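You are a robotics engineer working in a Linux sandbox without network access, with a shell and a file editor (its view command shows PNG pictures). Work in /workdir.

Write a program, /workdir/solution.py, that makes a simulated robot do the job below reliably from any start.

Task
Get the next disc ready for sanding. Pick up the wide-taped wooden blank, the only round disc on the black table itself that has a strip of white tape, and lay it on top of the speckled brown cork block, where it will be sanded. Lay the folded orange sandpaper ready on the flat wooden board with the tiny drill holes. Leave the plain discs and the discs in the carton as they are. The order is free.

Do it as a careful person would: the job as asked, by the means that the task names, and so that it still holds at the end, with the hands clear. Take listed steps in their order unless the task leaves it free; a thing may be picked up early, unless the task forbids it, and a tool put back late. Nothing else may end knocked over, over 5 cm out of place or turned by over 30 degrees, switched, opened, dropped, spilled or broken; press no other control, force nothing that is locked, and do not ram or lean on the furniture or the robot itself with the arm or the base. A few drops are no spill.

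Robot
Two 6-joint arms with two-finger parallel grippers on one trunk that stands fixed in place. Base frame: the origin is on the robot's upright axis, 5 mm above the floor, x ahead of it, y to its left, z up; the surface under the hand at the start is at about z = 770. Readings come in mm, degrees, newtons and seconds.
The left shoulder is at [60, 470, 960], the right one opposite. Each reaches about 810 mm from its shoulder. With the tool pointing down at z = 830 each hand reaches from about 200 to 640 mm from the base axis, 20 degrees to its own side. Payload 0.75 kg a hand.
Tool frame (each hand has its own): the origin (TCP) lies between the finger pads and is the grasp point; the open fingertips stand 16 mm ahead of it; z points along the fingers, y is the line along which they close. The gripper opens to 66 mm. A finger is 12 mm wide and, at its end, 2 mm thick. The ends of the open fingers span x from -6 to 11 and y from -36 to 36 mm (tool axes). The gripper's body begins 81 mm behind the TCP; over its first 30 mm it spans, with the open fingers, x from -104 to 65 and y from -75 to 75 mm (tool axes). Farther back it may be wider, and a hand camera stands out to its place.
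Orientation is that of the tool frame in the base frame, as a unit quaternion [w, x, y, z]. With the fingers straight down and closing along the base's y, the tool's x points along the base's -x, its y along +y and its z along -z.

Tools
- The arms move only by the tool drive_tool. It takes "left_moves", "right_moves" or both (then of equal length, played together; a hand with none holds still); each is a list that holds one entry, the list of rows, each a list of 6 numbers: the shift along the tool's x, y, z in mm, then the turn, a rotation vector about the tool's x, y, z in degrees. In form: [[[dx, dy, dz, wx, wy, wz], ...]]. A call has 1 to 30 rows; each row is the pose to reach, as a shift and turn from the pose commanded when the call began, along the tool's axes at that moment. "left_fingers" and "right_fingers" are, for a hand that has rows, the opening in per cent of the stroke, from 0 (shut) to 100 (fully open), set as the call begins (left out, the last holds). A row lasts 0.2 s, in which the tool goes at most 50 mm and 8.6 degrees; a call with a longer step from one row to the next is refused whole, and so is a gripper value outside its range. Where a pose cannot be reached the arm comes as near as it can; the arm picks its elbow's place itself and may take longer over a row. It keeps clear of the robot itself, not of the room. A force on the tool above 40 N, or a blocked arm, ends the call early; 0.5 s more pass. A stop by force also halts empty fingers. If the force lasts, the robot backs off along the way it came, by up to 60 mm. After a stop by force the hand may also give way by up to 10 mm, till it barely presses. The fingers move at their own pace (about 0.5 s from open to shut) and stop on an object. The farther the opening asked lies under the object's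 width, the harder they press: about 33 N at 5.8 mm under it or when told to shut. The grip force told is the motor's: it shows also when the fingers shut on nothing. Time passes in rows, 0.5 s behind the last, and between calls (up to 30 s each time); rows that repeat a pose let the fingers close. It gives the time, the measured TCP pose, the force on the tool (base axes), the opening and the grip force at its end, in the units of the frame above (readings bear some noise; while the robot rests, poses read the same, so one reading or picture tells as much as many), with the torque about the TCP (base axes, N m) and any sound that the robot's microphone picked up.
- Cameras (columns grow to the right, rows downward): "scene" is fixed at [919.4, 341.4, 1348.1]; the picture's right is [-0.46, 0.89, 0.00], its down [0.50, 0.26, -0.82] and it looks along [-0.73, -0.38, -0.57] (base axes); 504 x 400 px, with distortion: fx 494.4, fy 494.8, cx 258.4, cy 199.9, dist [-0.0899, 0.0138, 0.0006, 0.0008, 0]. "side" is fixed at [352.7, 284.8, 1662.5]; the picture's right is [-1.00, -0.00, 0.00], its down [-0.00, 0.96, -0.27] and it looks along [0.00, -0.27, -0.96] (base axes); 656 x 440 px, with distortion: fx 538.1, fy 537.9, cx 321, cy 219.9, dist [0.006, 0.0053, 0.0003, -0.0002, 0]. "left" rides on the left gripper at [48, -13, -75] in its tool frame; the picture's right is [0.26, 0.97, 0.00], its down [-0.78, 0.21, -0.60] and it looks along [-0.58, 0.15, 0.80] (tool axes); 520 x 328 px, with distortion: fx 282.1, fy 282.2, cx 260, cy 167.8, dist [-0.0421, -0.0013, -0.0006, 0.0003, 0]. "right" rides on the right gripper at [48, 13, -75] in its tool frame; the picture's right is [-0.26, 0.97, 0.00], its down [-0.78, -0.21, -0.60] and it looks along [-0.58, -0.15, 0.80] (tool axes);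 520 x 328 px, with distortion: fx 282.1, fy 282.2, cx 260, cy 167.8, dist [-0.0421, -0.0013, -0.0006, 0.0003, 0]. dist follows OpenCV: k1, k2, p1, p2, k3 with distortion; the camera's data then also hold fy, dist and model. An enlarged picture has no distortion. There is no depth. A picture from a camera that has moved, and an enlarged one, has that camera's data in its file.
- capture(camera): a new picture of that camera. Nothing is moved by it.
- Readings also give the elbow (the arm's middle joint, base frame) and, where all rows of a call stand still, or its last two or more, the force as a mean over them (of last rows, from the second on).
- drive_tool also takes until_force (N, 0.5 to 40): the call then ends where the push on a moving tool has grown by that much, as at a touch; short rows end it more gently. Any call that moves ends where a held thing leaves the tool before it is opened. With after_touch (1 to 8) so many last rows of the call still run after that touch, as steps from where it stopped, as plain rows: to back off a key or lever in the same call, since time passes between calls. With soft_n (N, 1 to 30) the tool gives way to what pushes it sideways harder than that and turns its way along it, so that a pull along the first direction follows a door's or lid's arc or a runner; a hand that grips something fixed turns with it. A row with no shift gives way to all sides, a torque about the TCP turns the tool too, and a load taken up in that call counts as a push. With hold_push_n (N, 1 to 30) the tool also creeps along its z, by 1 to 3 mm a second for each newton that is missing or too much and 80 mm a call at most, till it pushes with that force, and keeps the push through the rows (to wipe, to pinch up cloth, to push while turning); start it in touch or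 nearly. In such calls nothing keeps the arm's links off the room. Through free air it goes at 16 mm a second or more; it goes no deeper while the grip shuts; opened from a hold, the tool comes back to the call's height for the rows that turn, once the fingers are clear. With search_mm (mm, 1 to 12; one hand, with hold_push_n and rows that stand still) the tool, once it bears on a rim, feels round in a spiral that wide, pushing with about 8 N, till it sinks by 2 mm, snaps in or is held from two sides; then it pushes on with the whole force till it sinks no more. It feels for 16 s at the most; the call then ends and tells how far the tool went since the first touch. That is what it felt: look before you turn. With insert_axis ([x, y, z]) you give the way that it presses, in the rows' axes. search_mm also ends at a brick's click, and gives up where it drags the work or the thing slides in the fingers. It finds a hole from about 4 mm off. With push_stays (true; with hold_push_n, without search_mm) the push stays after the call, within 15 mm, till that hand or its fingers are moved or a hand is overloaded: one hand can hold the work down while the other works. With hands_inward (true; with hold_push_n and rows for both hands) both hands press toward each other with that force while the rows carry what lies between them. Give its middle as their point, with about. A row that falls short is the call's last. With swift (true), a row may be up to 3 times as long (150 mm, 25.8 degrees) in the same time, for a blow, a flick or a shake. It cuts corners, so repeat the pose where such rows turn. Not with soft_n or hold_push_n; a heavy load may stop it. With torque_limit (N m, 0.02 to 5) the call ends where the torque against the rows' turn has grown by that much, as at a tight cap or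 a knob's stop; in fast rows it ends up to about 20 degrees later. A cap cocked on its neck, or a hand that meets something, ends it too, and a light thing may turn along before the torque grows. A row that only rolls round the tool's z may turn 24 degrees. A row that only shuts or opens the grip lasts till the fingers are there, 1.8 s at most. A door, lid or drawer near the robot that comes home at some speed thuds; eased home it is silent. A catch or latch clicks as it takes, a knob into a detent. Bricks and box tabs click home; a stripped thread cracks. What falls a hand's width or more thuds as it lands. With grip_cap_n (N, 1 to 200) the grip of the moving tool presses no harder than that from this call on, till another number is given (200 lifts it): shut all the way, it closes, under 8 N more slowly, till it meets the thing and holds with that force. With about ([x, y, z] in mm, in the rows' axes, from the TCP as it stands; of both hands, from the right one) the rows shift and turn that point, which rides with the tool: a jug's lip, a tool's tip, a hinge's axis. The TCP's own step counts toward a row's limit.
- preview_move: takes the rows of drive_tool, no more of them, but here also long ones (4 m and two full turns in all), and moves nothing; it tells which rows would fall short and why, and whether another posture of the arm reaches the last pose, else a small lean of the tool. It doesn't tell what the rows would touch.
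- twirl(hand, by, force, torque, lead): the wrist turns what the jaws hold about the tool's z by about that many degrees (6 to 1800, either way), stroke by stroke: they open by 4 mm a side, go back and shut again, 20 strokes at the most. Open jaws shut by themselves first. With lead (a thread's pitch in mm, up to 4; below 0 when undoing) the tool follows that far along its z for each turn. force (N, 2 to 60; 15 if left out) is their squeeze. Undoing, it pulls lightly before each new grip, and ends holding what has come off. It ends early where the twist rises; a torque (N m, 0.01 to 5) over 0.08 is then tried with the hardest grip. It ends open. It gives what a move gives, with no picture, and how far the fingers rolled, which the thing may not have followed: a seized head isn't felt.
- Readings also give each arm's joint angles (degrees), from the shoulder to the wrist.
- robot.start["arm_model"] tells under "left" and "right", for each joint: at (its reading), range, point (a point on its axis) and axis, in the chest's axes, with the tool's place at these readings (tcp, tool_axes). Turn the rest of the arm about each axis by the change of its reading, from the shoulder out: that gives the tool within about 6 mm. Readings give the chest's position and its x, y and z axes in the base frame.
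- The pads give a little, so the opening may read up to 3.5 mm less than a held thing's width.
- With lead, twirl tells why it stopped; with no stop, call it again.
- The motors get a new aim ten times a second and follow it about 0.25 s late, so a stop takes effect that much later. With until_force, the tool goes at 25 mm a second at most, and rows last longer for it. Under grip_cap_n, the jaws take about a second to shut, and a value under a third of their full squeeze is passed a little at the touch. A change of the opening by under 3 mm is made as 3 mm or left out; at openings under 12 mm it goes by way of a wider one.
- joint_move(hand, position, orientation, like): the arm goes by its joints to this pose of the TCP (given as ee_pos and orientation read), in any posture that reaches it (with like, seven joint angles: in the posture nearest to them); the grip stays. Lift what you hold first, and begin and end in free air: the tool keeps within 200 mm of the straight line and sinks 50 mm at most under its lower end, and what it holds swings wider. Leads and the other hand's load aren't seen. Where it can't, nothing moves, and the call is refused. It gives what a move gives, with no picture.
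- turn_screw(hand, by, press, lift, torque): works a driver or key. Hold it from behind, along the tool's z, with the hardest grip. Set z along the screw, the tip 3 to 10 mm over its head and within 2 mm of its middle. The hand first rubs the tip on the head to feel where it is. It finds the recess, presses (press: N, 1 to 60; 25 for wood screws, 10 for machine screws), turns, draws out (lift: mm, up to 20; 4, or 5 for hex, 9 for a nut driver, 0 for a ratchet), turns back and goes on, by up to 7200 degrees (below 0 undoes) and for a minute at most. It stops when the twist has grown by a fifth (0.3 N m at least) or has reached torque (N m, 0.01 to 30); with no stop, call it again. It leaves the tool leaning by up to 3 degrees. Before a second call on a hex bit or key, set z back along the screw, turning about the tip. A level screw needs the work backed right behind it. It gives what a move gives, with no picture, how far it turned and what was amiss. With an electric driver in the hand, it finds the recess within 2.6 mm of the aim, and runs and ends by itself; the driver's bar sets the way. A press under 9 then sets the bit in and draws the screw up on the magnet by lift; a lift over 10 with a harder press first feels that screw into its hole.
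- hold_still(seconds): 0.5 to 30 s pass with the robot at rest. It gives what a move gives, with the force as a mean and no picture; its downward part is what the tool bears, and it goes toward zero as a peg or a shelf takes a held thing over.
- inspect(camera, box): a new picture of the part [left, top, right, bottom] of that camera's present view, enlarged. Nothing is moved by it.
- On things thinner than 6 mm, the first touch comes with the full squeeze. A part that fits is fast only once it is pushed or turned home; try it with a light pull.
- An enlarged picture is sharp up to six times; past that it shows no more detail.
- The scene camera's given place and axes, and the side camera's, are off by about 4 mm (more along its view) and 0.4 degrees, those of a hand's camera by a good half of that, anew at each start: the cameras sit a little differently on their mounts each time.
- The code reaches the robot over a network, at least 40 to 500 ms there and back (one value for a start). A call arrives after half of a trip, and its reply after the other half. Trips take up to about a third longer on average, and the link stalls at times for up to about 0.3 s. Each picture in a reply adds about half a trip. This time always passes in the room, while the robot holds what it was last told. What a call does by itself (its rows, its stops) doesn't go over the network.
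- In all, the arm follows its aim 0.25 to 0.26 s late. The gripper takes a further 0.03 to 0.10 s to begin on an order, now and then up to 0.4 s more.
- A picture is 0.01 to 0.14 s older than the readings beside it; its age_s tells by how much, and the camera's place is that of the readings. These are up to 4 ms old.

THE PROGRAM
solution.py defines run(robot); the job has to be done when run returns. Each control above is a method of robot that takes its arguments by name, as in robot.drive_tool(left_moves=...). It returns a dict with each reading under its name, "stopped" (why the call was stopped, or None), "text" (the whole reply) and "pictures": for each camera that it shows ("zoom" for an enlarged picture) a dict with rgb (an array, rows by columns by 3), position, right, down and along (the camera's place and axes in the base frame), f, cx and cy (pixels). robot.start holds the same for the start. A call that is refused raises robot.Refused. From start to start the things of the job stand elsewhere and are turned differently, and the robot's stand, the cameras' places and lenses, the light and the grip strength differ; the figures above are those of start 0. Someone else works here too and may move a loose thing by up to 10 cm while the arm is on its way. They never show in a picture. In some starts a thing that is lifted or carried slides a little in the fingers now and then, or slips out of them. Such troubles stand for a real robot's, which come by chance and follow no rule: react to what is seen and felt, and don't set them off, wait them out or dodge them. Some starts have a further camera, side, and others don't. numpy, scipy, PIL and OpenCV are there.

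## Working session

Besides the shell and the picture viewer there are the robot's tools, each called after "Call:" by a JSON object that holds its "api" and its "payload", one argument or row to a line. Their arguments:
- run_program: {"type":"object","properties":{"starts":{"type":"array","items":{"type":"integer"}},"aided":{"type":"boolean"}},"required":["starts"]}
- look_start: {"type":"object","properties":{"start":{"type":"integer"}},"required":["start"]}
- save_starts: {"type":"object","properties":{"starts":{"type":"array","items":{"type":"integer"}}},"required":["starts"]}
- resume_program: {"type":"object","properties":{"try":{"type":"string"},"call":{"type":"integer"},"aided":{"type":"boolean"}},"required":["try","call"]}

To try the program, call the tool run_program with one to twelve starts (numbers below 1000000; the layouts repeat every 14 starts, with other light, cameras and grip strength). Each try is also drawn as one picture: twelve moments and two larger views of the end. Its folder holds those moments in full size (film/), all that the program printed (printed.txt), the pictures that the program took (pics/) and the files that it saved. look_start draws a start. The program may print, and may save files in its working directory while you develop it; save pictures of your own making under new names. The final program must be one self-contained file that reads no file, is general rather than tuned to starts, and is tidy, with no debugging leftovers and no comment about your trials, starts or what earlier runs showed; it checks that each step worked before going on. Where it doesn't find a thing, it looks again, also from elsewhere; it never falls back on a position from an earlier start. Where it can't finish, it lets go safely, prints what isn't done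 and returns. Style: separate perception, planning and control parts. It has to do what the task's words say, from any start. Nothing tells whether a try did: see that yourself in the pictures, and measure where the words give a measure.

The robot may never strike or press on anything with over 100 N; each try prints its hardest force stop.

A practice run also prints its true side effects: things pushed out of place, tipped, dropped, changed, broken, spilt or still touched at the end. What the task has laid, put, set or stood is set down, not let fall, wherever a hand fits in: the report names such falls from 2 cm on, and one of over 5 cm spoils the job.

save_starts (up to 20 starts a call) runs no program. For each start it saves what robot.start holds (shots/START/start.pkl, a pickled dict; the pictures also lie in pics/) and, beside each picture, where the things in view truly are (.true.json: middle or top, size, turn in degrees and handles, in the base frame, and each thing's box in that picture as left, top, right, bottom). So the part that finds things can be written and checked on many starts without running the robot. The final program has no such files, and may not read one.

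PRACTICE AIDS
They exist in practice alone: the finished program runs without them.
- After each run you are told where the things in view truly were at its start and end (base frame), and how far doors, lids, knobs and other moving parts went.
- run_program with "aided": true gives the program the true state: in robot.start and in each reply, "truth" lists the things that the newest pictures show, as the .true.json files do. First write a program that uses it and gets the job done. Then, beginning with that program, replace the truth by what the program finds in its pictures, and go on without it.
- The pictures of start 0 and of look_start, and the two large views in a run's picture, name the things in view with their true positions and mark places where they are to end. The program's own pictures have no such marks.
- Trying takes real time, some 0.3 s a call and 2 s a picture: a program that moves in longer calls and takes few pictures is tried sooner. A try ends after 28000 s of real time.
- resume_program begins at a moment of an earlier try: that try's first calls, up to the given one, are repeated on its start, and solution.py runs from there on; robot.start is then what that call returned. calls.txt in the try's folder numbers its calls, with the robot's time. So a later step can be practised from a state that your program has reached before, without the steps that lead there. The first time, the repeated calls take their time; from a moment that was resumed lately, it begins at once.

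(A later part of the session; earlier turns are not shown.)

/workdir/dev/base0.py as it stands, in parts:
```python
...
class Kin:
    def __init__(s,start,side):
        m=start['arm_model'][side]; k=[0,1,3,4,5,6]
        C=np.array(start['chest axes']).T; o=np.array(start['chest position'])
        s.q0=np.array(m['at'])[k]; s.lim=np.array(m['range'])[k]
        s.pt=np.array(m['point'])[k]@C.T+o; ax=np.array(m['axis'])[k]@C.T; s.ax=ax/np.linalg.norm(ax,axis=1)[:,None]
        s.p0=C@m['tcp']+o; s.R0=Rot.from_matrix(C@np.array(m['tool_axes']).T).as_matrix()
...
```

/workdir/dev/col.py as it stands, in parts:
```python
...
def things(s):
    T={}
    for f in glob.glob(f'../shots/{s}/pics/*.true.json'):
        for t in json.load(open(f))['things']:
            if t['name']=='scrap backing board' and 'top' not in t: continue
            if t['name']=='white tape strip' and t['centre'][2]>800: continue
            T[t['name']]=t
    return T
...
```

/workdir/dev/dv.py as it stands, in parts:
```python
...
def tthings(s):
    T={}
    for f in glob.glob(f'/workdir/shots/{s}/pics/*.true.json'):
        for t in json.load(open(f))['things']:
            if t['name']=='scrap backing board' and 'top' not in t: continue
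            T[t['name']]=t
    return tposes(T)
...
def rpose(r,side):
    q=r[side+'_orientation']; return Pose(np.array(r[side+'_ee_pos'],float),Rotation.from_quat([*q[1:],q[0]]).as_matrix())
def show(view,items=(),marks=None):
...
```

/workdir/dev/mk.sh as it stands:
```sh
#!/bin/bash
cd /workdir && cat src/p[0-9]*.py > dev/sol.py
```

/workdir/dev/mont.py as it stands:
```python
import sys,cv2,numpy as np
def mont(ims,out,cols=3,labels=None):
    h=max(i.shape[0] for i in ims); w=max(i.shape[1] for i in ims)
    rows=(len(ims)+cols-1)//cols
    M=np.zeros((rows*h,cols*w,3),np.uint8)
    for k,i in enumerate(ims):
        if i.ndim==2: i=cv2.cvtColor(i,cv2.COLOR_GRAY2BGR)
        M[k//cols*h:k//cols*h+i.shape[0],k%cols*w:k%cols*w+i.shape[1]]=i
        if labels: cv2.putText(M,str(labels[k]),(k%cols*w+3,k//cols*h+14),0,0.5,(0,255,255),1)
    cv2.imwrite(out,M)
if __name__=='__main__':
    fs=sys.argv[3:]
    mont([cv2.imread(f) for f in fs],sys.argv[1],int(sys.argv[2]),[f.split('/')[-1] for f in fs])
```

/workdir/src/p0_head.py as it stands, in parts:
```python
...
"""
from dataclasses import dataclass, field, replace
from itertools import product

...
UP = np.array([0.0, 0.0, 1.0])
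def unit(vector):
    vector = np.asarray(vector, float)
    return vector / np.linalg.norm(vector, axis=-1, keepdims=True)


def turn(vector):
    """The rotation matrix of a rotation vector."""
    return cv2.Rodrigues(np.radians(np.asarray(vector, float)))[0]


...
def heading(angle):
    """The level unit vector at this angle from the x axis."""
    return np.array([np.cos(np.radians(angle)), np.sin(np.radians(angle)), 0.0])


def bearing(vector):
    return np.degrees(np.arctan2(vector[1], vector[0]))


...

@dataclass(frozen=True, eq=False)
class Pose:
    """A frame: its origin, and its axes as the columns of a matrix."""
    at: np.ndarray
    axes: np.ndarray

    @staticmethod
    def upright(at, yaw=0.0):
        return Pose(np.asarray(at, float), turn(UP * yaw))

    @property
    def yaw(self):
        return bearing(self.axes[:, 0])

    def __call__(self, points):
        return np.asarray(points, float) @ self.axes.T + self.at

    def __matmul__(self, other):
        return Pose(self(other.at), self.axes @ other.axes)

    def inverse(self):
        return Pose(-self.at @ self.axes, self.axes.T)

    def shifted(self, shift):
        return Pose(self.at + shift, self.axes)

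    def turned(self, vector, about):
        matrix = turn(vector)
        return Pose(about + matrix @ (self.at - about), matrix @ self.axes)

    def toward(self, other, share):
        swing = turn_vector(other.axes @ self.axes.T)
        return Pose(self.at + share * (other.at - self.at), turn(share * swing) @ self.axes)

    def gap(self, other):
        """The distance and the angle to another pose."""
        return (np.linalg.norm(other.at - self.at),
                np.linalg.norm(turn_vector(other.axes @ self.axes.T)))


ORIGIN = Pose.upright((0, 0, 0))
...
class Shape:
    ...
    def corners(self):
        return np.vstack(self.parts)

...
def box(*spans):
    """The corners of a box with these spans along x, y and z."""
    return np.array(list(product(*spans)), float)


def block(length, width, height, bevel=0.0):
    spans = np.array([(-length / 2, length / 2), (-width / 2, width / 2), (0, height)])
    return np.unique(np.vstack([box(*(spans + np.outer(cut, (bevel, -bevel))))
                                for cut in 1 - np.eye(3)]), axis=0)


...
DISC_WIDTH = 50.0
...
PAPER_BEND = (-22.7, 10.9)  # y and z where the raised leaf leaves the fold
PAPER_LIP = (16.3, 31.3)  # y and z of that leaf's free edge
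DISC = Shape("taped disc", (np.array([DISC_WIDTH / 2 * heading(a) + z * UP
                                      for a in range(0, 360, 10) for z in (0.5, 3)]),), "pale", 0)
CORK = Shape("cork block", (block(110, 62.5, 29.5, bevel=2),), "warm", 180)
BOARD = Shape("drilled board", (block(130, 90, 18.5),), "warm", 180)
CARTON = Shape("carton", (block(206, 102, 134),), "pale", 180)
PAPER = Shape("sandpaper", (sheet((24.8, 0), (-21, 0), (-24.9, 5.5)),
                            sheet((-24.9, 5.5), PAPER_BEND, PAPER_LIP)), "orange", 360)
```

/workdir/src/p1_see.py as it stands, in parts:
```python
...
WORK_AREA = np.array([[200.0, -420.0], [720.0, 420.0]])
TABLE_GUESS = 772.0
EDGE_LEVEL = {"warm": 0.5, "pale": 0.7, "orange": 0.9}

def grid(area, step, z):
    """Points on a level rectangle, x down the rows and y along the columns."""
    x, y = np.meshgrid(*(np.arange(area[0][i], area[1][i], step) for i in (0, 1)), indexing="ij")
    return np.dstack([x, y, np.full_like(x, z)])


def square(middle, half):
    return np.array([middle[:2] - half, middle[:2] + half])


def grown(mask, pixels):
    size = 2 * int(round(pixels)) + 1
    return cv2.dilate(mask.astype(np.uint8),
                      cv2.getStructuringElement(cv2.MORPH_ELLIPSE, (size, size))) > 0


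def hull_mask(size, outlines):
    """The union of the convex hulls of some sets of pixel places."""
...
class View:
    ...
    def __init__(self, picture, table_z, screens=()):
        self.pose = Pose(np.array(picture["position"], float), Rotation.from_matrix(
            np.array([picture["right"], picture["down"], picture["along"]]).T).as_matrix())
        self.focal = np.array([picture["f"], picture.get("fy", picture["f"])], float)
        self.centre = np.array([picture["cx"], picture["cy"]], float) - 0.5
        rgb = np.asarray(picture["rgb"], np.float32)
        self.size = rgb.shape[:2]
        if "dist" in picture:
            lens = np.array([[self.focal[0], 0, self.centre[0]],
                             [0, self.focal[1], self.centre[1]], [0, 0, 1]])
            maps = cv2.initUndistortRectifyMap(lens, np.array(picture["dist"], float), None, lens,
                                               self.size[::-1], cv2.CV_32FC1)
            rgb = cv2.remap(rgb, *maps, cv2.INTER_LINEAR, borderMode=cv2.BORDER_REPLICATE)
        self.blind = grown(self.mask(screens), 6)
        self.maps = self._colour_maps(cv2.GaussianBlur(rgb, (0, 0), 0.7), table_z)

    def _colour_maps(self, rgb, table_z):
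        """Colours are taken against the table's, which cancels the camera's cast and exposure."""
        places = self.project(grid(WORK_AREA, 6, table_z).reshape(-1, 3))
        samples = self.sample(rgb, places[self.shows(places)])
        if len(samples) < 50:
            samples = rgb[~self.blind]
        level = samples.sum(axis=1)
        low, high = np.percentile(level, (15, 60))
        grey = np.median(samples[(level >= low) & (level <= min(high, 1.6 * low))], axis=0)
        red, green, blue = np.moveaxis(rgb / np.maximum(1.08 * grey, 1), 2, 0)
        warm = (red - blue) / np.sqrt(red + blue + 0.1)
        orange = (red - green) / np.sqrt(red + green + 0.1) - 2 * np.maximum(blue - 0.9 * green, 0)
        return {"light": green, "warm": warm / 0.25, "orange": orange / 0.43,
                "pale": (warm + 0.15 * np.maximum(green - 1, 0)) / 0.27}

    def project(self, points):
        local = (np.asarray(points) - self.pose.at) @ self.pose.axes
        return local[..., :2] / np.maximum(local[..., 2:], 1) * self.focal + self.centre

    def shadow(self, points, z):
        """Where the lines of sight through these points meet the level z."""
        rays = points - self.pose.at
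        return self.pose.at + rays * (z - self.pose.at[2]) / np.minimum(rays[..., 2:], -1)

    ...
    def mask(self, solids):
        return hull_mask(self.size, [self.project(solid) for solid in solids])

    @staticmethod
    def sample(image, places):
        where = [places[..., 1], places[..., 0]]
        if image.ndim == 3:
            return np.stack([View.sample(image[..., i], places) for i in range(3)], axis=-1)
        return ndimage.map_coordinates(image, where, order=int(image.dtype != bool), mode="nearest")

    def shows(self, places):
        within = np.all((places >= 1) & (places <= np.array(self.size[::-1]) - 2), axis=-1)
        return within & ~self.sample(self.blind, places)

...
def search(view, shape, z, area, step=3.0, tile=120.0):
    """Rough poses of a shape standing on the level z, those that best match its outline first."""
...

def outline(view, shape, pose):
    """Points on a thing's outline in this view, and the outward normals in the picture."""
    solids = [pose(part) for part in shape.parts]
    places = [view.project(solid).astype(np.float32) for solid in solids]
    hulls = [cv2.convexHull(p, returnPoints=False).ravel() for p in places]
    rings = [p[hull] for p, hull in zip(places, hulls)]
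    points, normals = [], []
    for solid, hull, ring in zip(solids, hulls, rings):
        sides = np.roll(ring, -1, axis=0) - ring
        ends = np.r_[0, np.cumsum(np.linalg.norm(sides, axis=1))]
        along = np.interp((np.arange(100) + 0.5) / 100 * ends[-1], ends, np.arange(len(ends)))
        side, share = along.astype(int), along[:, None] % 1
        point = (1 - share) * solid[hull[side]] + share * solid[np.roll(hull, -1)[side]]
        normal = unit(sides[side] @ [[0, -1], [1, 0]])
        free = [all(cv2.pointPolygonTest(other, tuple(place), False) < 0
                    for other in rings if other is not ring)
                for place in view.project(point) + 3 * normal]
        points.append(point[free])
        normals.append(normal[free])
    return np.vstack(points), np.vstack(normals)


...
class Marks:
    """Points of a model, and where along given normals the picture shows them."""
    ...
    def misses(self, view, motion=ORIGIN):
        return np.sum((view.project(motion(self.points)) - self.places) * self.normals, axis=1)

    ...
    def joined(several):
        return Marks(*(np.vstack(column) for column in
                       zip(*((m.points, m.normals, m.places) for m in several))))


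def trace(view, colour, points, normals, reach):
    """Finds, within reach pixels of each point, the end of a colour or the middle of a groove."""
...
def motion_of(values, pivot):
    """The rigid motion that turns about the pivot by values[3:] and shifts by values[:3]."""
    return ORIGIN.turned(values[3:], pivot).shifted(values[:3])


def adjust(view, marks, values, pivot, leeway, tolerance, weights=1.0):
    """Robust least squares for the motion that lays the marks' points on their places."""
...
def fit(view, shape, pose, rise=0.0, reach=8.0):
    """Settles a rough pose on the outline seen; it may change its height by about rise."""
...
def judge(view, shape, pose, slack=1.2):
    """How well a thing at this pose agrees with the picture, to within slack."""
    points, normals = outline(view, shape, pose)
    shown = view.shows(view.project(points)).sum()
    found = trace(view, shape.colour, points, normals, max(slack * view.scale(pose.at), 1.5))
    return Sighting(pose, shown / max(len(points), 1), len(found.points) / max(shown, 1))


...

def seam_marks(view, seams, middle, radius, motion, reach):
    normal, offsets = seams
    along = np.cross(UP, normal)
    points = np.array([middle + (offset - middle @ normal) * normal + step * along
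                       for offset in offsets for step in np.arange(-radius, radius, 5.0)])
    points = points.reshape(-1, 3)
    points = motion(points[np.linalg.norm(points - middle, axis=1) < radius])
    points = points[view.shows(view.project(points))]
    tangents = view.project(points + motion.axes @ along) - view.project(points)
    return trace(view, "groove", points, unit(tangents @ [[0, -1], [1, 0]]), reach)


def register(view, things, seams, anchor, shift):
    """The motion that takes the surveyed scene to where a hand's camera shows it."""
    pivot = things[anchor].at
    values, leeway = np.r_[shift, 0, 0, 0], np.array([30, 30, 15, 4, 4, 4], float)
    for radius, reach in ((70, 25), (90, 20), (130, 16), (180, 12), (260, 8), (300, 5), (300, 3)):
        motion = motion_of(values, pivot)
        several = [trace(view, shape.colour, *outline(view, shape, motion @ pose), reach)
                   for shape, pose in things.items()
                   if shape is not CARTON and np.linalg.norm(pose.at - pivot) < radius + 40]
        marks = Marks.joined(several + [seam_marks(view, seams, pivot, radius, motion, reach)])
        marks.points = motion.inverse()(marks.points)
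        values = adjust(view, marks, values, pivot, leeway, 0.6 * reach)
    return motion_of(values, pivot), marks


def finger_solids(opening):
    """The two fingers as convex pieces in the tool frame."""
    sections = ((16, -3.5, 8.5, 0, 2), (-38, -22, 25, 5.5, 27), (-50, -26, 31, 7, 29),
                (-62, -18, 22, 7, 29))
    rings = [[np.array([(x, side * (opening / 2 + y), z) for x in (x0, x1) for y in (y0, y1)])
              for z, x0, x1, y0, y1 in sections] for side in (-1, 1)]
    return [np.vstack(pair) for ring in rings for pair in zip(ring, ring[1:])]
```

```bash
cd /workdir/src && python3 - <<'E'
s=open('p1_see.py').read()
s=s[:s.index('def finger_solids')].rstrip()+'\n'
s=s.replace('''        self.blind = grown(self.mask(screens), 6)
''','''        self.blind = grown(self.mask(screens) | picture.get("blank", False), 6)
''')
s=s.replace('''return {"light": green, "warm"''','''return {"light": green, "blue": blue, "warm"''')
s=s.replace('''"orange": 0.9}''','''"orange": 0.9, "paler": 0.9}''')
s=s.replace('''        return hull_mask(self.size, [self.project(solid) for solid in solids])
''','''        ahead = [solid for solid in solids if self.pose.inverse()(solid)[:, 2].min() > 1]
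        return hull_mask(self.size, [self.project(solid) for solid in ahead])
''')
s=s.replace('''def outline(view, shape, pose):''','''def locate(view, shape, pose, stray=32.0):
    """The shift across the line of sight that lays a thing on its colour in the picture."""
    scale = view.scale(pose.at)
    reach = int(stray * scale)
    size = tuple(side + 2 * reach for side in view.size)
    body = hull_mask(size, [view.project(pose(part)) + reach for part in shape.parts])
    pattern = 2.0 * body - grown(body, min(8 * scale, 16))
    evidence = np.clip(4 * (view.maps[shape.colour] - 1), -1, 1) * ~view.blind
    score = cv2.matchTemplate(pattern.astype(np.float32), evidence.astype(np.float32), cv2.TM_CCORR)
    rows, columns = reach - np.indices(score.shape)
    best = np.argmax(score - 0.1 * np.abs(score).max() * (rows ** 2 + columns ** 2) / reach ** 2)
    depth = view.pose.inverse()(pose.at)[2]
    return view.pose.axes[:, :2] @ (np.array([columns.flat[best], rows.flat[best]]) * depth / view.focal)


def outline(view, shape, pose):''')
i=s.index('def register(')
s=s[:i]+'''@dataclass
class Scene:
    """What stands on the table, in the frame of the first survey."""
    table_z: float = TABLE_GUESS
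    things: dict = field(default_factory=dict)
    plain_discs: list = field(default_factory=list)
    seams: tuple = (heading(0), ())
    clutter: np.ndarray = field(default_factory=lambda: np.zeros((0, 3)))

    def items(self):
        return list(self.things.items()) + [(PLAIN_DISC, pose) for pose in self.plain_discs]

    def solids(self):
        return [pose(shape.corners) for shape, pose in self.items()]

    def without(self, shape):
        return replace(self, things={s: pose for s, pose in self.things.items() if s is not shape})

    def base_of(self, pose):
        """The block on whose top a thing at this pose lies, if any."""
        return next((base for base in (CORK, BOARD) if base in self.things
                     and pose.at[2] > self.table_z + base.height - 5
                     and self.inset(base, pose) > -3), None)

    def inset(self, base, pose):
        """How far the middle of a thing lies within the edges of a block."""
        local = self.things[base].inverse()(pose.at)
        return np.min(base.corners.max(axis=0)[:2] - np.abs(local[:2]))


def top_samples(view, colour, shape, pose):
    """A colour map's values, a millimetre apart, on the seen part of a thing's top."""
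    spots = grid((0.85 * shape.corners.min(axis=0), 0.85 * shape.corners.max(axis=0)), 1.0,
                 shape.height)
    places = view.project(pose(spots))
    seen = view.shows(places)
    if not shape.period:
        seen &= np.linalg.norm(spots[..., :2], axis=2) < 0.85 * DISC_WIDTH / 2
    return view.sample(view.maps[colour], places), seen


def is_speckled(view, shape, pose):
    light, seen = top_samples(view, "light", shape, pose)
    grain = np.abs(light / np.maximum(ndimage.gaussian_filter(light, 3), 0.1) - 1)
    return seen.any() and np.median(grain[seen]) > 0.015


def is_taped(view, pose):
    warm, seen = top_samples(view, "warm", DISC, pose)
    light = top_samples(view, "light", DISC, pose)[0]
    if seen.sum() < 500:
        return False
    warm, light = warm[seen], light[seen]
    return np.mean((warm < 0.55 * np.percentile(warm, 80)) & (light > 0.9 * np.median(light))) > 0.18


def guise(view, scene, shape, pose):
    """The shape with the colour that tells it from what it lies on."""
    base = scene.base_of(pose)
    if shape is not DISC or base is None:
        return shape
    blue, seen = top_samples(view, "blue", base, scene.things[base])
    if not seen.any():
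        return shape
    ground = np.percentile(ndimage.gaussian_filter(blue, 2)[seen], 35)
    smooth = cv2.GaussianBlur(view.maps["blue"], (0, 0), 0.6 * view.scale(pose.at))
    view.maps["paler"] = 4 * (smooth / ground - 1)
    return replace(shape, colour="paler")


def register(view, scene, anchor):
    """The motion that takes the surveyed scene to where this view shows it, or None."""
    target = scene.things[anchor]
    items = [(guise(view, scene, shape, pose), pose) for shape, pose in scene.items()
             if shape is anchor or (shape is not CARTON and scene.base_of(pose) is None)]
    look = guise(view, scene, anchor, target)
    leeway = np.array([30, 30, 15, 4, 4, 4], float)
    results = []
    for shift, swing in product((locate(view, look, target), np.zeros(3)), (0, -4, 4)):
        values = np.r_[shift, 0, 0, swing]
        for radius, reach in ((70, 24), (90, 20), (130, 16), (180, 12), (260, 8), (300, 5), (300, 3)):
            motion = motion_of(values, target.at)
            marks = Marks.joined(
                [trace(view, shape.colour, *outline(view, shape, motion @ pose), reach)
                 for shape, pose in items if np.linalg.norm(pose.at - target.at) < radius + 40]
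                + [seam_marks(view, scene, target.at, radius, motion, reach)])
            marks.points = motion.inverse()(marks.points)
            values = adjust(view, marks, values, target.at, leeway, 0.6 * reach)
        motion = motion_of(values, target.at)
        seen = judge(view, look, motion @ target, slack=2)
        if (seen.shown > 0.15 and seen.match > 0.5 and np.linalg.norm(values[:3]) < 45
                and np.linalg.norm(values[3:]) < 11):
            results.append((np.sum(np.abs(marks.misses(view, motion)) < 1.5), motion))
    return max(results, key=lambda result: result[0])[1] if results else None


def sightings(view, shape, z, area, count, rise=0.0, reach=8.0):
    """Fits of the likeliest few places of a shape, the best matched first."""
    rough = search(view, shape, z, area)[:count]
    if shape is PAPER:
        rough = [Pose.upright(pose.at, pose.yaw + flip) for pose in rough for flip in (0, 180)]
        rough = [pose.shifted(view.shadow(pose.at + locate(view, shape, pose), z) - pose.at)
                 for pose in rough]
    found = [fit(view, shape, pose, rise, reach) for pose in rough]
    return sorted((s for s in found if s.shown > 0.25), key=lambda s: -s.match * (1 + s.shown))


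def find_block(view, shape, z, rise=0.0):
    return next((s.pose for s in sightings(view, shape, z, WORK_AREA, 8, rise)
                 if s.match > 0.55 and s.shown > 0.5
                 and is_speckled(view, shape, s.pose) == (shape is CORK)), None)


def find_carton(view, scene):
    bare = copy.copy(view)
    bare.blind = view.blind | grown(view.mask(scene.solids()), 2)
    found = sightings(bare, CARTON, scene.table_z, WORK_AREA + [[0, -60], [0, 60]], 8, reach=20)
    return next((s.pose for s in found if judge(bare, CARTON, s.pose, slack=4).match > 0.6), None)


def find_flat(view, scene, shape):
    """Sightings of a flat shape on the blocks and on the table."""
    found = []
    for base in (CORK, BOARD):
        if base in scene.things:
            top = scene.things[base].shifted(UP * base.height)
            found += [s for s in sightings(view, guise(view, scene, shape, top), top.at[2],
                                           square(top.at, 80), 2)
                      if s.match > 0.45 and scene.base_of(s.pose) is base]
    taken = [view.shadow(s.pose.at, scene.table_z) for s in found]
    return found + [s for s in sightings(view, shape, scene.table_z, WORK_AREA, 12)
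                    if s.match > 0.5 and all(np.linalg.norm(s.pose.at - at) > 25 for at in taken)]


def find(view, scene, shape):
    """The pose of one of the job's things, or None if this view does not show it."""
    if shape is CARTON:
        return find_carton(view, scene)
    if shape in (CORK, BOARD):
        return find_block(view, shape, scene.table_z)
    return next((s.pose for s in find_flat(view, scene, shape)
                 if shape is PAPER or is_taped(view, s.pose)), None)


def find_plain_discs(view, scene):
    return [s.pose for s in find_flat(view, scene, DISC)
            if s.match > 0.7 and s.shown > 0.7 and not is_taped(view, s.pose)]


def find_clutter(view, scene):
    """Spots of the table that something other than the known things covers."""
    spots = grid(WORK_AREA, 3.0, scene.table_z)
    known = grown(view.mask(scene.solids()), 6 * view.scale(spots.mean(axis=(0, 1))))
    covered = (view.evidence("warm", spots) == 1) & ~view.sample(known, view.project(spots))
    return spots[ndimage.binary_opening(covered, np.ones((5, 5)))]


def has_left(view, scene, shape):
    """Whether this view shows that a thing is no longer where it was."""
    pose = scene.things[shape]
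    look = guise(view, scene, shape, pose)
    seen = judge(view, look, pose, slack=5 if shape is CARTON else 2)
    return seen.shown > 0.35 and seen.match < 0.45


def stitched(tiles):
    """One picture from several enlargements of the same view."""
    focal = tiles[0]["f"]
    boxes = [(np.array([(0, 0), t["rgb"].shape[1::-1]]) - (t["cx"], t["cy"])) * focal / t["f"]
             for t in tiles]
    low, high = np.min(boxes, axis=(0, 1)), np.max(boxes, axis=(0, 1))
    size = tuple(int(side) for side in high - low)
    rgb, blank = np.zeros((*size[::-1], 3), np.uint8), np.ones(size[::-1], bool)
    for tile, (corner, far_corner) in zip(tiles, boxes):
        scale = focal / tile["f"]
        warp = np.c_[scale * np.eye(2), corner - low + (scale - 1) / 2]
        (left, top), (right, bottom) = np.round([corner - low, far_corner - low]).astype(int)
        part = np.s_[top:bottom, left:right]
        rgb[part] = cv2.warpAffine(np.asarray(tile["rgb"], np.uint8), warp, size,
                                   flags=cv2.INTER_CUBIC, borderMode=cv2.BORDER_REPLICATE)[part]
        blank[part] = False
    return {**tiles[0], "rgb": rgb, "blank": blank, "cx": -low[0], "cy": -low[1]}
'''
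s=s.replace('''def seam_marks(view, seams, middle, radius, motion, reach):
    normal, offsets = seams
''','''def seam_marks(view, scene, middle, radius, motion, reach):
    """Marks on the seams within a radius, which the motion takes to about where they show."""
    normal, offsets = scene.seams
    middle = np.r_[middle[:2], scene.table_z]
''')
open('p1_see.py','w').write(s)
s=open('p0_head.py').read()
s=s.replace('from dataclasses','import copy\nfrom dataclasses').replace('CORK = Shape','PLAIN_DISC = replace(DISC, name="plain disc")\nCORK = Shape')
open('p0_head.py','w').write(s)
E
cat > p2_plan.py <<'E'


# ---------------------------------------------------------------------------------------------
# Planning
# ---------------------------------------------------------------------------------------------

JOINTS = [0, 1, 3, 4, 5, 6]  # the places of the six joints among the seven readings
STROKE = 66.0
FINGERTIP_Z = 16.0
FINGERTIP_X = (-3.5, 8.5)
CARRY_GAP = 18.0  # between a carried thing and what it passes over
RAISE = np.array([0, -22.0, 0, 0, 0, 0])  # takes a hovering hand above everything on the table
PLAN_AREA = np.array([[0.0, -620.0], [860.0, 620.0]])

# Rail, motor, the two camera housings and the wrist, as spans along the tool's axes.
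HAND_BODY = (((-26, 28), (-75, 75), (-103, -78)), ((-60, 15), (-30, 30), (-137, -85)),
             ((-112, -60), (-26, 26), (-142, -98)), ((40, 68), (-28, 28), (-98, -70)),
             ((-30, 30), (-30, 30), (-230, -137)))


def finger_solids(opening):
    """The two fingers as convex pieces in the tool frame."""
    sections = ((FINGERTIP_Z, FINGERTIP_X, (0, 2)), (-38, (-22, 25), (5.5, 27)),
                (-50, (-26, 31), (7, 29)), (-62, (-18, 22), (7, 29)))
    rings = [[box(x, side * (opening / 2 + np.array(y)), [z]) for z, x, y in sections]
             for side in (-1, 1)]
    return [np.vstack(pair) for ring in rings for pair in zip(ring, ring[1:])]


def skin(solid, step):
    """Points about a step apart on the faces of a solid with eight corners."""
    points = solid.reshape(2, 2, 2, 3)
    for axis in range(3):
        first, last = np.moveaxis(points, axis, 0)
        count = 2 + int(np.linalg.norm(last - first, axis=-1).max() / step)
        points = np.linspace(first, last, count, axis=axis)
    outer = np.ones(points.shape[:3], bool)
    outer[1:-1, 1:-1, 1:-1] = False
    return points[outer]


@lru_cache
def hand_points(opening):
    return np.vstack([skin(solid, 6) for solid in finger_solids(opening)]
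                     + [skin(box(*spans), 14) for spans in HAND_BODY])


class Kinematics:
    """An arm with a waist, a shoulder, an elbow and a roll-pitch-roll wrist."""

    def __init__(self, start, side):
        model = start["arm_model"][side]
        points = np.vstack([np.array(model["point"], float)[JOINTS], model["tcp"]])
        axes = unit(np.array(model["axis"], float)[JOINTS])
        for i, angle in reversed(list(enumerate(np.array(model["at"])[JOINTS]))):
            points[i:] = ORIGIN.turned(-angle * axes[i], points[i])(points[i:])
        chest = Pose(np.array(start["chest position"]), np.array(start["chest axes"]).T)
        self.limits = np.array(model["range"], float)[JOINTS]
        self.sense = np.sign(axes[0, 2])
        self.shoulder = chest(points[1])
        self.upper_arm = points[2] - points[1]
        self.forearm = np.linalg.norm(points[4] - points[2])
        self.hand = np.linalg.norm(points[6] - points[4])

    def _roll_pitch(self, roll, pitch):
        return turn(UP * self.sense * roll) @ turn((0, pitch, 0))

    def links(self, angles):
        """The elbow, the wrist and the tool's pose."""
        elbow = self.shoulder + self._roll_pitch(*angles[:2]) @ self.upper_arm
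        forearm = self._roll_pitch(angles[0], angles[1] + angles[2])
        wrist = elbow + self.forearm * forearm[:, 2]
        axes = forearm @ self._roll_pitch(*angles[3:5]) @ self._roll_pitch(angles[5], 0)
        return elbow, wrist, Pose(wrist + self.hand * axes[:, 2], axes)

    def tool(self, angles):
        return self.links(angles)[2]

    def postures(self, pose):
        """The joint angles that reach a pose with some room to every limit."""
        reach = pose((0, 0, -self.hand)) - self.shoulder
        span, upper = np.linalg.norm(reach), np.linalg.norm(self.upper_arm)
        cosine = (span ** 2 - upper ** 2 - self.forearm ** 2) / (2 * upper * self.forearm)
        if abs(cosine) > 0.985:
            return []
        bend = np.arccos(cosine)
        slant = (np.arccos(reach[2] / span)
                 - np.arctan2(self.forearm * np.sin(bend), upper + self.forearm * cosine))
        crank = np.arctan2(self.upper_arm[0], self.upper_arm[2])
        arm = [self.sense * bearing(reach), np.degrees(slant - crank), np.degrees(bend + crank)]
        wrist = self._roll_pitch(arm[0], arm[1] + arm[2]).T @ pose.axes
        pitch = np.degrees(np.arccos(np.clip(wrist[2, 2], -1, 1)))
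        both = [np.r_[arm, self.sense * bearing(flip * wrist[:, 2]), flip * pitch,
                      self.sense * bearing(flip * wrist[2] * (-1, 1, 0))] for flip in (1, -1)]
        return [angles for angles in both if self.room(angles) > 2]

    def room(self, angles):
        return min(np.min(angles - self.limits[:, 0]), np.min(self.limits[:, 1] - angles))

    def nearest(self, pose, angles):
        return min(self.postures(pose), key=lambda a: np.abs(a - angles).max(), default=None)

    def line(self, angles, poses, step):
        """Joint angles along straight lines through the poses, or None where they break off."""
        path = [angles]
        for pose in poses:
            start = self.tool(path[-1])
            distance, angle = start.gap(pose)
            count = 1 + int(max(distance / step, angle / 5))
            for i in range(count):
                ahead = self.nearest(start.toward(pose, (i + 1) / count), path[-1])
                if ahead is None or np.abs(ahead - path[-1]).max() > 30:
                    return None
                path.append(ahead)
        return path

    def strain(self, angles):
        """A cost for being near full stretch, the wrist's dead point or a joint's end."""
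        return (shortfall(angles[2], 52, 12) + shortfall(abs(angles[4]), 28, 7)
                + shortfall(self.room(angles), 22, 6))

    def lead(self, angles, direction):
        """How far each joint's command has to lead it, against weight and friction."""
        _, wrist, tool = self.links(angles)
        outward = heading(self.sense * angles[0]) / 1000
        arm, hand = (wrist - self.shoulder) @ outward, (tool.at - wrist) @ outward
        back = np.array([-0.13, -0.5 - 4.06 * arm - 1.9 * hand, -0.8, -0.1, -0.18 - 1.5 * hand, -0.11])
        forth = np.array([0.13, -0.27, -0.18, 0.1, 0.26 - 1.5 * hand, 0.11])
        return (forth + back) / 2 + direction * (forth - back) / 2

    def solids(self, angles, opening):
        """Generous convex pieces around the whole arm, for masking it in pictures."""
        elbow, wrist, tool = self.links(angles)
        cube = box(*[(-1, 1)] * 3)
        pieces = [(tool(solid), 12) for solid in finger_solids(opening)]
        pieces += [(tool(box(*spans)), 18) for spans in HAND_BODY]
        pieces += [(np.array([a + (b - a) * i / 4, a + (b - a) * (i + 1) / 4]), 45)
                   for a, b in ((self.shoulder, elbow), (elbow, wrist)) for i in range(4)]
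        return [(solid[:, None] + margin * cube).reshape(-1, 3) for solid, margin in pieces]


def shortfall(value, wanted, scale):
    return (max(wanted - value, 0) / scale) ** 2


class Obstacles:
    """The scene as upright prisms, each with a map of the distance to its footprint."""
    STEP = 2.0

    def __init__(self, scene):
        self.table_z = scene.table_z
        size = ((PLAN_AREA[1] - PLAN_AREA[0]) / self.STEP).astype(int)
        prisms = [(hull_mask(size, [self._cells(solid)[:, ::-1]]), solid[:, 2].max())
                  for solid in scene.solids()]
        clutter = np.zeros(size, bool)
        clutter[tuple(self._cells(scene.clutter).astype(int).T)] = True
        unseen = ~hull_mask(size, [self._cells(box(*WORK_AREA.T) + (-15, 0))[:, ::-1]])
        prisms += [(grown(clutter, 1), self.table_z + 20), (unseen, self.table_z + 80)]
        self.tops = np.array([[top] for _, top in prisms])
        self.maps = np.array([self.STEP * cv2.distanceTransform(np.uint8(~foot), cv2.DIST_L2, 5)
                              .clip(0, 1000) for foot, _ in prisms])

    def _cells(self, points):
        return (points[:, :2] - PLAN_AREA[0]) / self.STEP

    def _aside(self, points):
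        cells = np.clip(np.round(self._cells(points)), 0, np.array(self.maps.shape[1:]) - 1)
        return self.maps[:, cells[:, 0].astype(int), cells[:, 1].astype(int)]

    def distance(self, points):
        return np.hypot(self._aside(points), np.maximum(points[:, 2] - self.tops, 0)).min(axis=0)

    def highest(self, points, within):
        """The highest top within some distance of the points."""
        return self.tops[self._aside(points).min(axis=1) < within].max(initial=self.table_z)

    def clearance(self, kinematics, angles, opening):
        """The arm's least gap, discounted away from the fingertips, where its place is less sure."""
        elbow, wrist, tool = kinematics.links(angles)
        local = hand_points(opening)
        points = tool(local)
        above = np.where(local[:, 2] < -30, points[:, 2] - self.table_z, np.inf)
        gaps = np.minimum(self.distance(points), above) / (1 + (FINGERTIP_Z - local[:, 2]) / 120)
        return min(gaps.min(), (self.distance(np.linspace(elbow, wrist, 12)).min() - 40) / 2)


@dataclass(frozen=True, eq=False)
class Job:
    """A thing to be laid on a base, and how the hand deals with it."""
    shape: Shape
    base: Shape
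    grips: tuple  # pairs of a cost and the tool's pose in the thing's frame
    opening: float  # before the grasp and after the release
    held_width: tuple
    press: float  # how far the fingertips are aimed into the surface for the grasp
    near: tuple  # stand-offs: back along the fingers, toward the camera's side, and up
    far: tuple
    inset: float  # how far within the base's edges the thing's middle has to end


def disc_grips():
    """Pinches across the rim, with the fingertips on the surface and closing level."""
    for yaw, lean in product(range(0, 360, 15), (0, 12, -12, 22, -22, 32, -32)):
        axes = turn(UP * yaw) @ turn((0, 180 + lean, 0))
        tips = box(FINGERTIP_X, [0], [FINGERTIP_Z]) @ axes.T
        low = tips[np.argmin(tips[:, 2])]
        bite = tips.mean(axis=0) + (low - tips.mean(axis=0)) * abs(lean) / 45
        yield (lean / 18) ** 2, Pose(-np.r_[bite[:2], low[2]], axes)


def paper_grips():
    """Pinches on the faces of the raised leaf, with one finger in the gape."""
    slope = unit(np.r_[0, np.subtract(PAPER_LIP, PAPER_BEND)])
    normal = np.cross((1, 0, 0), slope)
    for azimuth, dip, flip in product(range(-190, 20, 10), (35, 40, 46), (1, -1)):
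        along = np.cos(np.radians(dip)) * heading(azimuth) - np.sin(np.radians(dip)) * UP
        across = flip * unit(normal - (normal @ along) * along)
        axes = np.column_stack([np.cross(across, along), across, along])
        endwise = heading(azimuth)[0]
        bite = np.r_[-20 * endwise * abs(endwise), PAPER_LIP] - 12 * slope
        skew = np.degrees(np.arcsin(abs(normal @ along)))
        yield (skew / 13) ** 2, Pose(bite - axes @ (np.mean(FINGERTIP_X), 0, FINGERTIP_Z - 3), axes)


JOBS = (Job(PAPER, BOARD, tuple(paper_grips()), opening=30, held_width=(0.3, 6), press=0,
            near=(34, 0, 0), far=(75, 15, 25), inset=28),
        Job(DISC, CORK, tuple(disc_grips()), opening=STROKE, held_width=(42, 54), press=5,
            near=(0, 0, 24), far=(80, 10, 0), inset=20))


def stood_off(pose, stand_off):
    back, aside, up = stand_off
    return pose.shifted(pose.axes @ (aside, 0, -back) + UP * up)


@dataclass
class Plan:
    job: Job
    side: str
    grip: Pose  # the tool in the thing's frame
    angles: np.ndarray  # at the far stand-off from the grasp
    goal: Pose  # where the thing is to lie
    cost: float


class Planner:
    """Chooses the arm, the grasp and the turn of the thing that keep best clear and in reach."""
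    LIMIT = 14.0

    def __init__(self, job, scene, arms):
        self.job, self.scene, self.arms = job, scene, arms
        self.obstacles = Obstacles(scene.without(job.shape))

    def _cost(self, side, path, wanted=12):
        """The cost of the worst posture on a path."""
        if path is None:
            return np.inf
        kinematics = self.arms[side]
        strain = max(map(kinematics.strain, path))
        if strain > self.LIMIT:
            return np.inf
        gap = min(self.obstacles.clearance(kinematics, angles, self.job.opening) for angles in path)
        return strain + shortfall(gap, wanted, wanted / 3) if gap > wanted / 8 else np.inf

    def _way_out(self, side, angles):
        """The joint path from a grasp or a release to its far stand-off."""
        tool = self.arms[side].tool(angles)
        return self.arms[side].line(angles, [stood_off(tool, self.job.near),
                                             stood_off(tool, self.job.far)], 40)

    def _grasps(self, failed):
        found = []
        for (side, kinematics), (cost, grip) in product(self.arms.items(), self.job.grips):
            cost += sum(2 * np.exp(-(grip.gap(plan.grip)[1] / 20) ** 2)
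                        for plan in failed if plan.side == side)
            for angles in kinematics.postures(self.scene.things[self.job.shape] @ grip):
                path = self._way_out(side, angles)
                total = cost + self._cost(side, path)
                if total < self.LIMIT:
                    total += self._cost(side, list(path[-1] + np.outer((0, 0.2, 0.5), RAISE)), 22) / 2
                if total < self.LIMIT:
                    found.append((total, side, grip, path))
        return sorted(found, key=lambda grasp: grasp[0])

    def on_base(self):
        top = self.scene.things[self.job.base].shifted(UP * self.job.base.height)
        return [top @ Pose.upright((0, 0, 0), yaw) for yaw in range(0, 360, 10)]

    def on_table(self):
        """Free places between the arms, from where either can take the thing on."""
        spots = grid(((300, -60), (440, 61)), 30.0, self.scene.table_z).reshape(-1, 3)
        room = self.obstacles.distance(spots)
        best = np.argsort(np.abs(spots[:, 1]) / 4 + spots[:, 0] / 8 - np.minimum(room, 80))[:3]
        return [Pose.upright(spots[i], yaw) for i in best if room[i] > 45 for yaw in range(0, 360, 20)]

    def carry(self, tool, grip, goal):
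        """The tool's poses that lift a held thing and bring it over its goal."""
        start = (tool @ grip.inverse()).at
        top = max(self.obstacles.highest(np.linspace(start, goal.at, 30), 50), goal.at[2])
        return [tool.shifted(UP * (top + CARRY_GAP - start[2])),
                goal.shifted(UP * (top + CARRY_GAP - goal.at[2])) @ grip]

    def laying(self, side, angles, grip, goals):
        """The cost of the best goal for a thing held at these joint angles, and that goal."""
        kinematics = self.arms[side]
        tool = kinematics.tool(angles)
        best = (self.LIMIT, None)
        for goal in sorted(goals, key=lambda goal: tool.gap(goal @ grip)[1]):
            cost = (tool.gap(goal @ grip)[1] / 70) ** 2
            if cost + min(map(kinematics.strain, kinematics.postures(goal @ grip)),
                          default=np.inf) >= best[0]:
                continue
            lifted, over = self.carry(tool, grip, goal)
            path = kinematics.line(angles, [lifted, over, goal @ grip], 30)
            if path is None:
                continue
            cost += self._cost(side, self._way_out(side, path[-1]))
            if cost < best[0]:
                cost += self._cost(side, path[2:]) / 2
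            if cost < best[0]:
                best = (cost, goal)
        return best

    def plan(self, failed):
        """The best plan to the base, else to a place where the other arm can take over."""
        grasps = self._grasps(failed)
        best = None
        for goals, surcharge in ((self.on_base(), 0), (self.on_table(), 8)):
            for cost, side, grip, path in grasps:
                if best and cost + surcharge >= best.cost - 0.2:
                    break
                more, goal = self.laying(side, path[0], grip, goals)
                if goal and (not best or cost + more + surcharge < best.cost):
                    best = Plan(self.job, side, grip, path[-1], goal, cost + more + surcharge)
        return best
E
sed -i 's/^from itertools import product/from functools import lru_cache\nfrom itertools import product/' p0_head.py
cd ../dev && ./mk.sh && cat > t6.py <<'E'
from dv import *
def tscene(s):
    T=tthings(s); z=T[DISC].at[2]; P=T[PAPER]
    T[CARTON]=P@Pose.upright((-64,-161,0),-9.7)
    cl=grid(square(P.at+[15,240,0],60),3.,z).reshape(-1,3)
    return Scene(z,T,[Pose.upright(P((-8,50,0)))],clutter=cl)
if __name__=='__main__':
  for s in range(14):
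    d=pickle.load(open(f'../shots/{s}/start.pkl','rb')); sc=tscene(s)
    arms={k:Kinematics(d,k) for k in('left','right')}
    if s<2:
      for k,a in arms.items():
        q=np.array(d[k+'_joint angles'])[JOINTS]; print(a.tool(q).gap(rpose(d,k)),a.nearest(rpose(d,k),q)-q)
    for job in JOBS:
        t=time.time(); pl=Planner(job,sc,arms); p=pl.plan([])
        if p is None: print(s,job.shape.name,'NONE'); continue
        g=sc.things[job.shape]@p.grip; K=arms[p.side]; q=K.nearest(g,p.angles); z=p.grip.axes[:,2]
        q2=K.line(q,pl.carry(g,p.grip,p.goal)+[p.goal@p.grip],30)[-1]
        print(s,job.shape.name[:5],p.side,'cost %.1f az %.0f dip %.0f'%(p.cost,bearing(z) if job.shape is PAPER else p.grip.yaw,-np.degrees(np.arcsin(z[2]))),q.round(),q2.round(),'clr %.0f %.0f'%tuple(pl.obstacles.clearance(K,x,job.opening) for x in(q,q2)),'goalz %.0f'%(p.goal.at[2]-sc.table_z),'%.1fs'%(time.time()-t))
        sc.things[job.shape]=p.goal
E
python3 t6.py
```

```text
(np.float64(0.41816004957780406), np.float64(0.10545975259339921)) [-0.  -0.  -0.1 -0.   0.   0.1]
(np.float64(0.5869690154762158), np.float64(0.1189054333178497)) [-0. -0. -0. -0. -0.  0.]
0 sandp left cost 8.8 az -80 dip 35 [  42.   62.   54. -118.  -25.    9.] [  49.   49.   76. -101.  -31.  -17.] clr 8 10 goalz 18 0.7s
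0 taped left cost 8.4 az -90 dip 78 [ 52.  47.  71.   9.  53. 137.] [ 60.  40.  84.   8.  46. 145.] clr 29 23 goalz 0 11.1s
(np.float64(0.4530766362981047), np.float64(0.1390937571204303)) [-0.  -0.   0.  -0.1 -0.1  0.1]
(np.float64(0.3206198463668717), np.float64(0.12427348412433645)) [ 0.  -0.  -0.   0.  -0.   0.1]
1 sandp right cost 10.0 az -20 dip 35 [ 55.  57.  64. 113. -57.  46.] [ 47.  23. 136. -34. -37. 132.] clr 7 9 goalz 18 2.4s
1 taped left cost 8.4 az -15 dip 78 [  55.   48.   70.  -10.   53. -135.] [  52.   44.   77.   -9.   49. -138.] clr 16 13 goalz 0 13.4s
2 sandp right cost 4.3 az -40 dip 46 [  52.   50.   70.  -51.   62. -141.] [  64.   35.   97.  -52.   62. -125.] clr 10 11 goalz 18 0.3s
2 taped right cost 8.0 az -90 dip 90 [ 55.  47.  68.   0.  65. -35.] [ 59.  45.  73.  -0.  62. -31.] clr 18 15 goalz 0 18.7s
3 sandp right cost 5.3 az -20 dip 40 [ 49.  53.  67. -62.  45.  34.] [ 70.  37.  96. -56.  68.  66.] clr 12 10 goalz 18 0.3s
3 taped right cost 8.7 az 75 dip 78 [ 50.  51.  61.   6.  57. 152.] [ 60.  40.  83.   9.  48. 139.] clr 20 20 goalz 0 12.9s
4 sandp left cost 3.0 az -80 dip 40 [  35.   52.   70. -118.  -23.    7.] [  41.   40.   90. -111.  -47.  -27.] clr 9 10 goalz 18 0.6s
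4 taped left cost 10.7 az 90 dip 78 [ 51.  52.  59.  -8.  78. -37.] [ 50.  29.  98. -13.  59. -61.] clr 10 2 goalz 30 5.1s
5 sandp left cost 3.3 az -80 dip 40 [  41.   55.   63. -125.  -25.   16.] [  55.   43.   83. -110.  -34.  -12.] clr 9 10 goalz 18 0.5s
5 taped left cost 8.0 az -150 dip 90 [53. 47. 67. -0. 66. 83.] [59. 37. 87.  0. 56. 89.] clr 16 27 goalz 0 20.0s
6 sandp right cost 4.0 az -30 dip 40 [ 45.  51.  70. -62.  48.  35.] [ 72.  42.  84. -48.  79.  65.] clr 12 10 goalz 18 0.6s
6 taped right cost 8.4 az -165 dip 78 [50. 45. 73. -8. 53. 39.] [ 68.  46.  69. -11.  58.  58.] clr 13 16 goalz 0 1.7s
7 sandp right cost 5.1 az -20 dip 40 [ 49.  52.  69. -63.  42.  34.] [ 69.  33. 103. -53.  70.  73.] clr 13 10 goalz 18 0.7s
7 taped right cost 8.6 az 75 dip 78 [ 50.  49.  64.   6.  56. 152.] [ 60.  39.  83.   9.  48. 139.] clr 22 21 goalz 0 11.6s
8 sandp left cost 3.0 az -80 dip 40 [  36.   53.   68. -121.  -23.   11.] [  43.   44.   81. -111.  -33.  -10.] clr 9 10 goalz 18 0.4s
8 taped left cost 8.0 az 180 dip 90 [48. 46. 70. -0. 64. 48.] [63. 46. 69. -0. 64. 63.] clr 18 29 goalz 0 22.3s
9 sandp left cost 3.4 az -90 dip 40 [  40.   55.   65. -118.  -32.    5.] [  55.   46.   81. -114.  -48.  -17.] clr 10 11 goalz 18 0.7s
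9 taped left cost 8.0 az 180 dip 90 [55. 46. 74. -0. 61. 55.] [56. 41. 82. -0. 57. 56.] clr 25 23 goalz 0 24.0s
10 sandp left cost 2.7 az -70 dip 40 [  35.   51.   70. -118.  -24.    2.] [ 52.  34. 102. -95. -31. -34.] clr 9 10 goalz 18 0.5s
10 taped left cost 8.2 az 180 dip 90 [44. 42. 77. -0. 61. 44.] [49. 50. 62. -0. 68. 49.] clr 23 34 goalz 0 21.6s
11 sandp left cost 5.1 az -80 dip 40 [  42.   57.   60. -129.  -24.   21.] [  50.   44.   83. -109.  -36.  -15.] clr 9 10 goalz 18 0.5s
11 taped left cost 8.1 az -90 dip 90 [ 54.  50.  63.  -0.  67. 144.] [ 51.  46.  71.  -0.  63. 141.] clr 16 31 goalz 0 18.3s
12 sandp right cost 6.7 az -20 dip 46 [ 48.  52.  66. 128. -43.  25.] [ 60.  29. 109. 111. -40.  55.] clr 10 11 goalz 18 0.4s
12 taped right cost 8.7 az 75 dip 78 [ 51.  50.  63.   6.  56. 153.] [ 60.  40.  83.   9.  48. 139.] clr 16 25 goalz 0 11.5s
13 sandp left cost 4.5 az -80 dip 40 [  45.   55.   64. -127.  -21.   20.] [  60.   49.   72. -116.  -34.   -2.] clr 9 10 goalz 18 2.0s
13 taped left cost 8.0 az -30 dip 90 [  57.   48.   66.    0.   66. -153.] [  63.   46.   71.    0.   63. -147.] clr 32 18 goalz 0 21.5s
```

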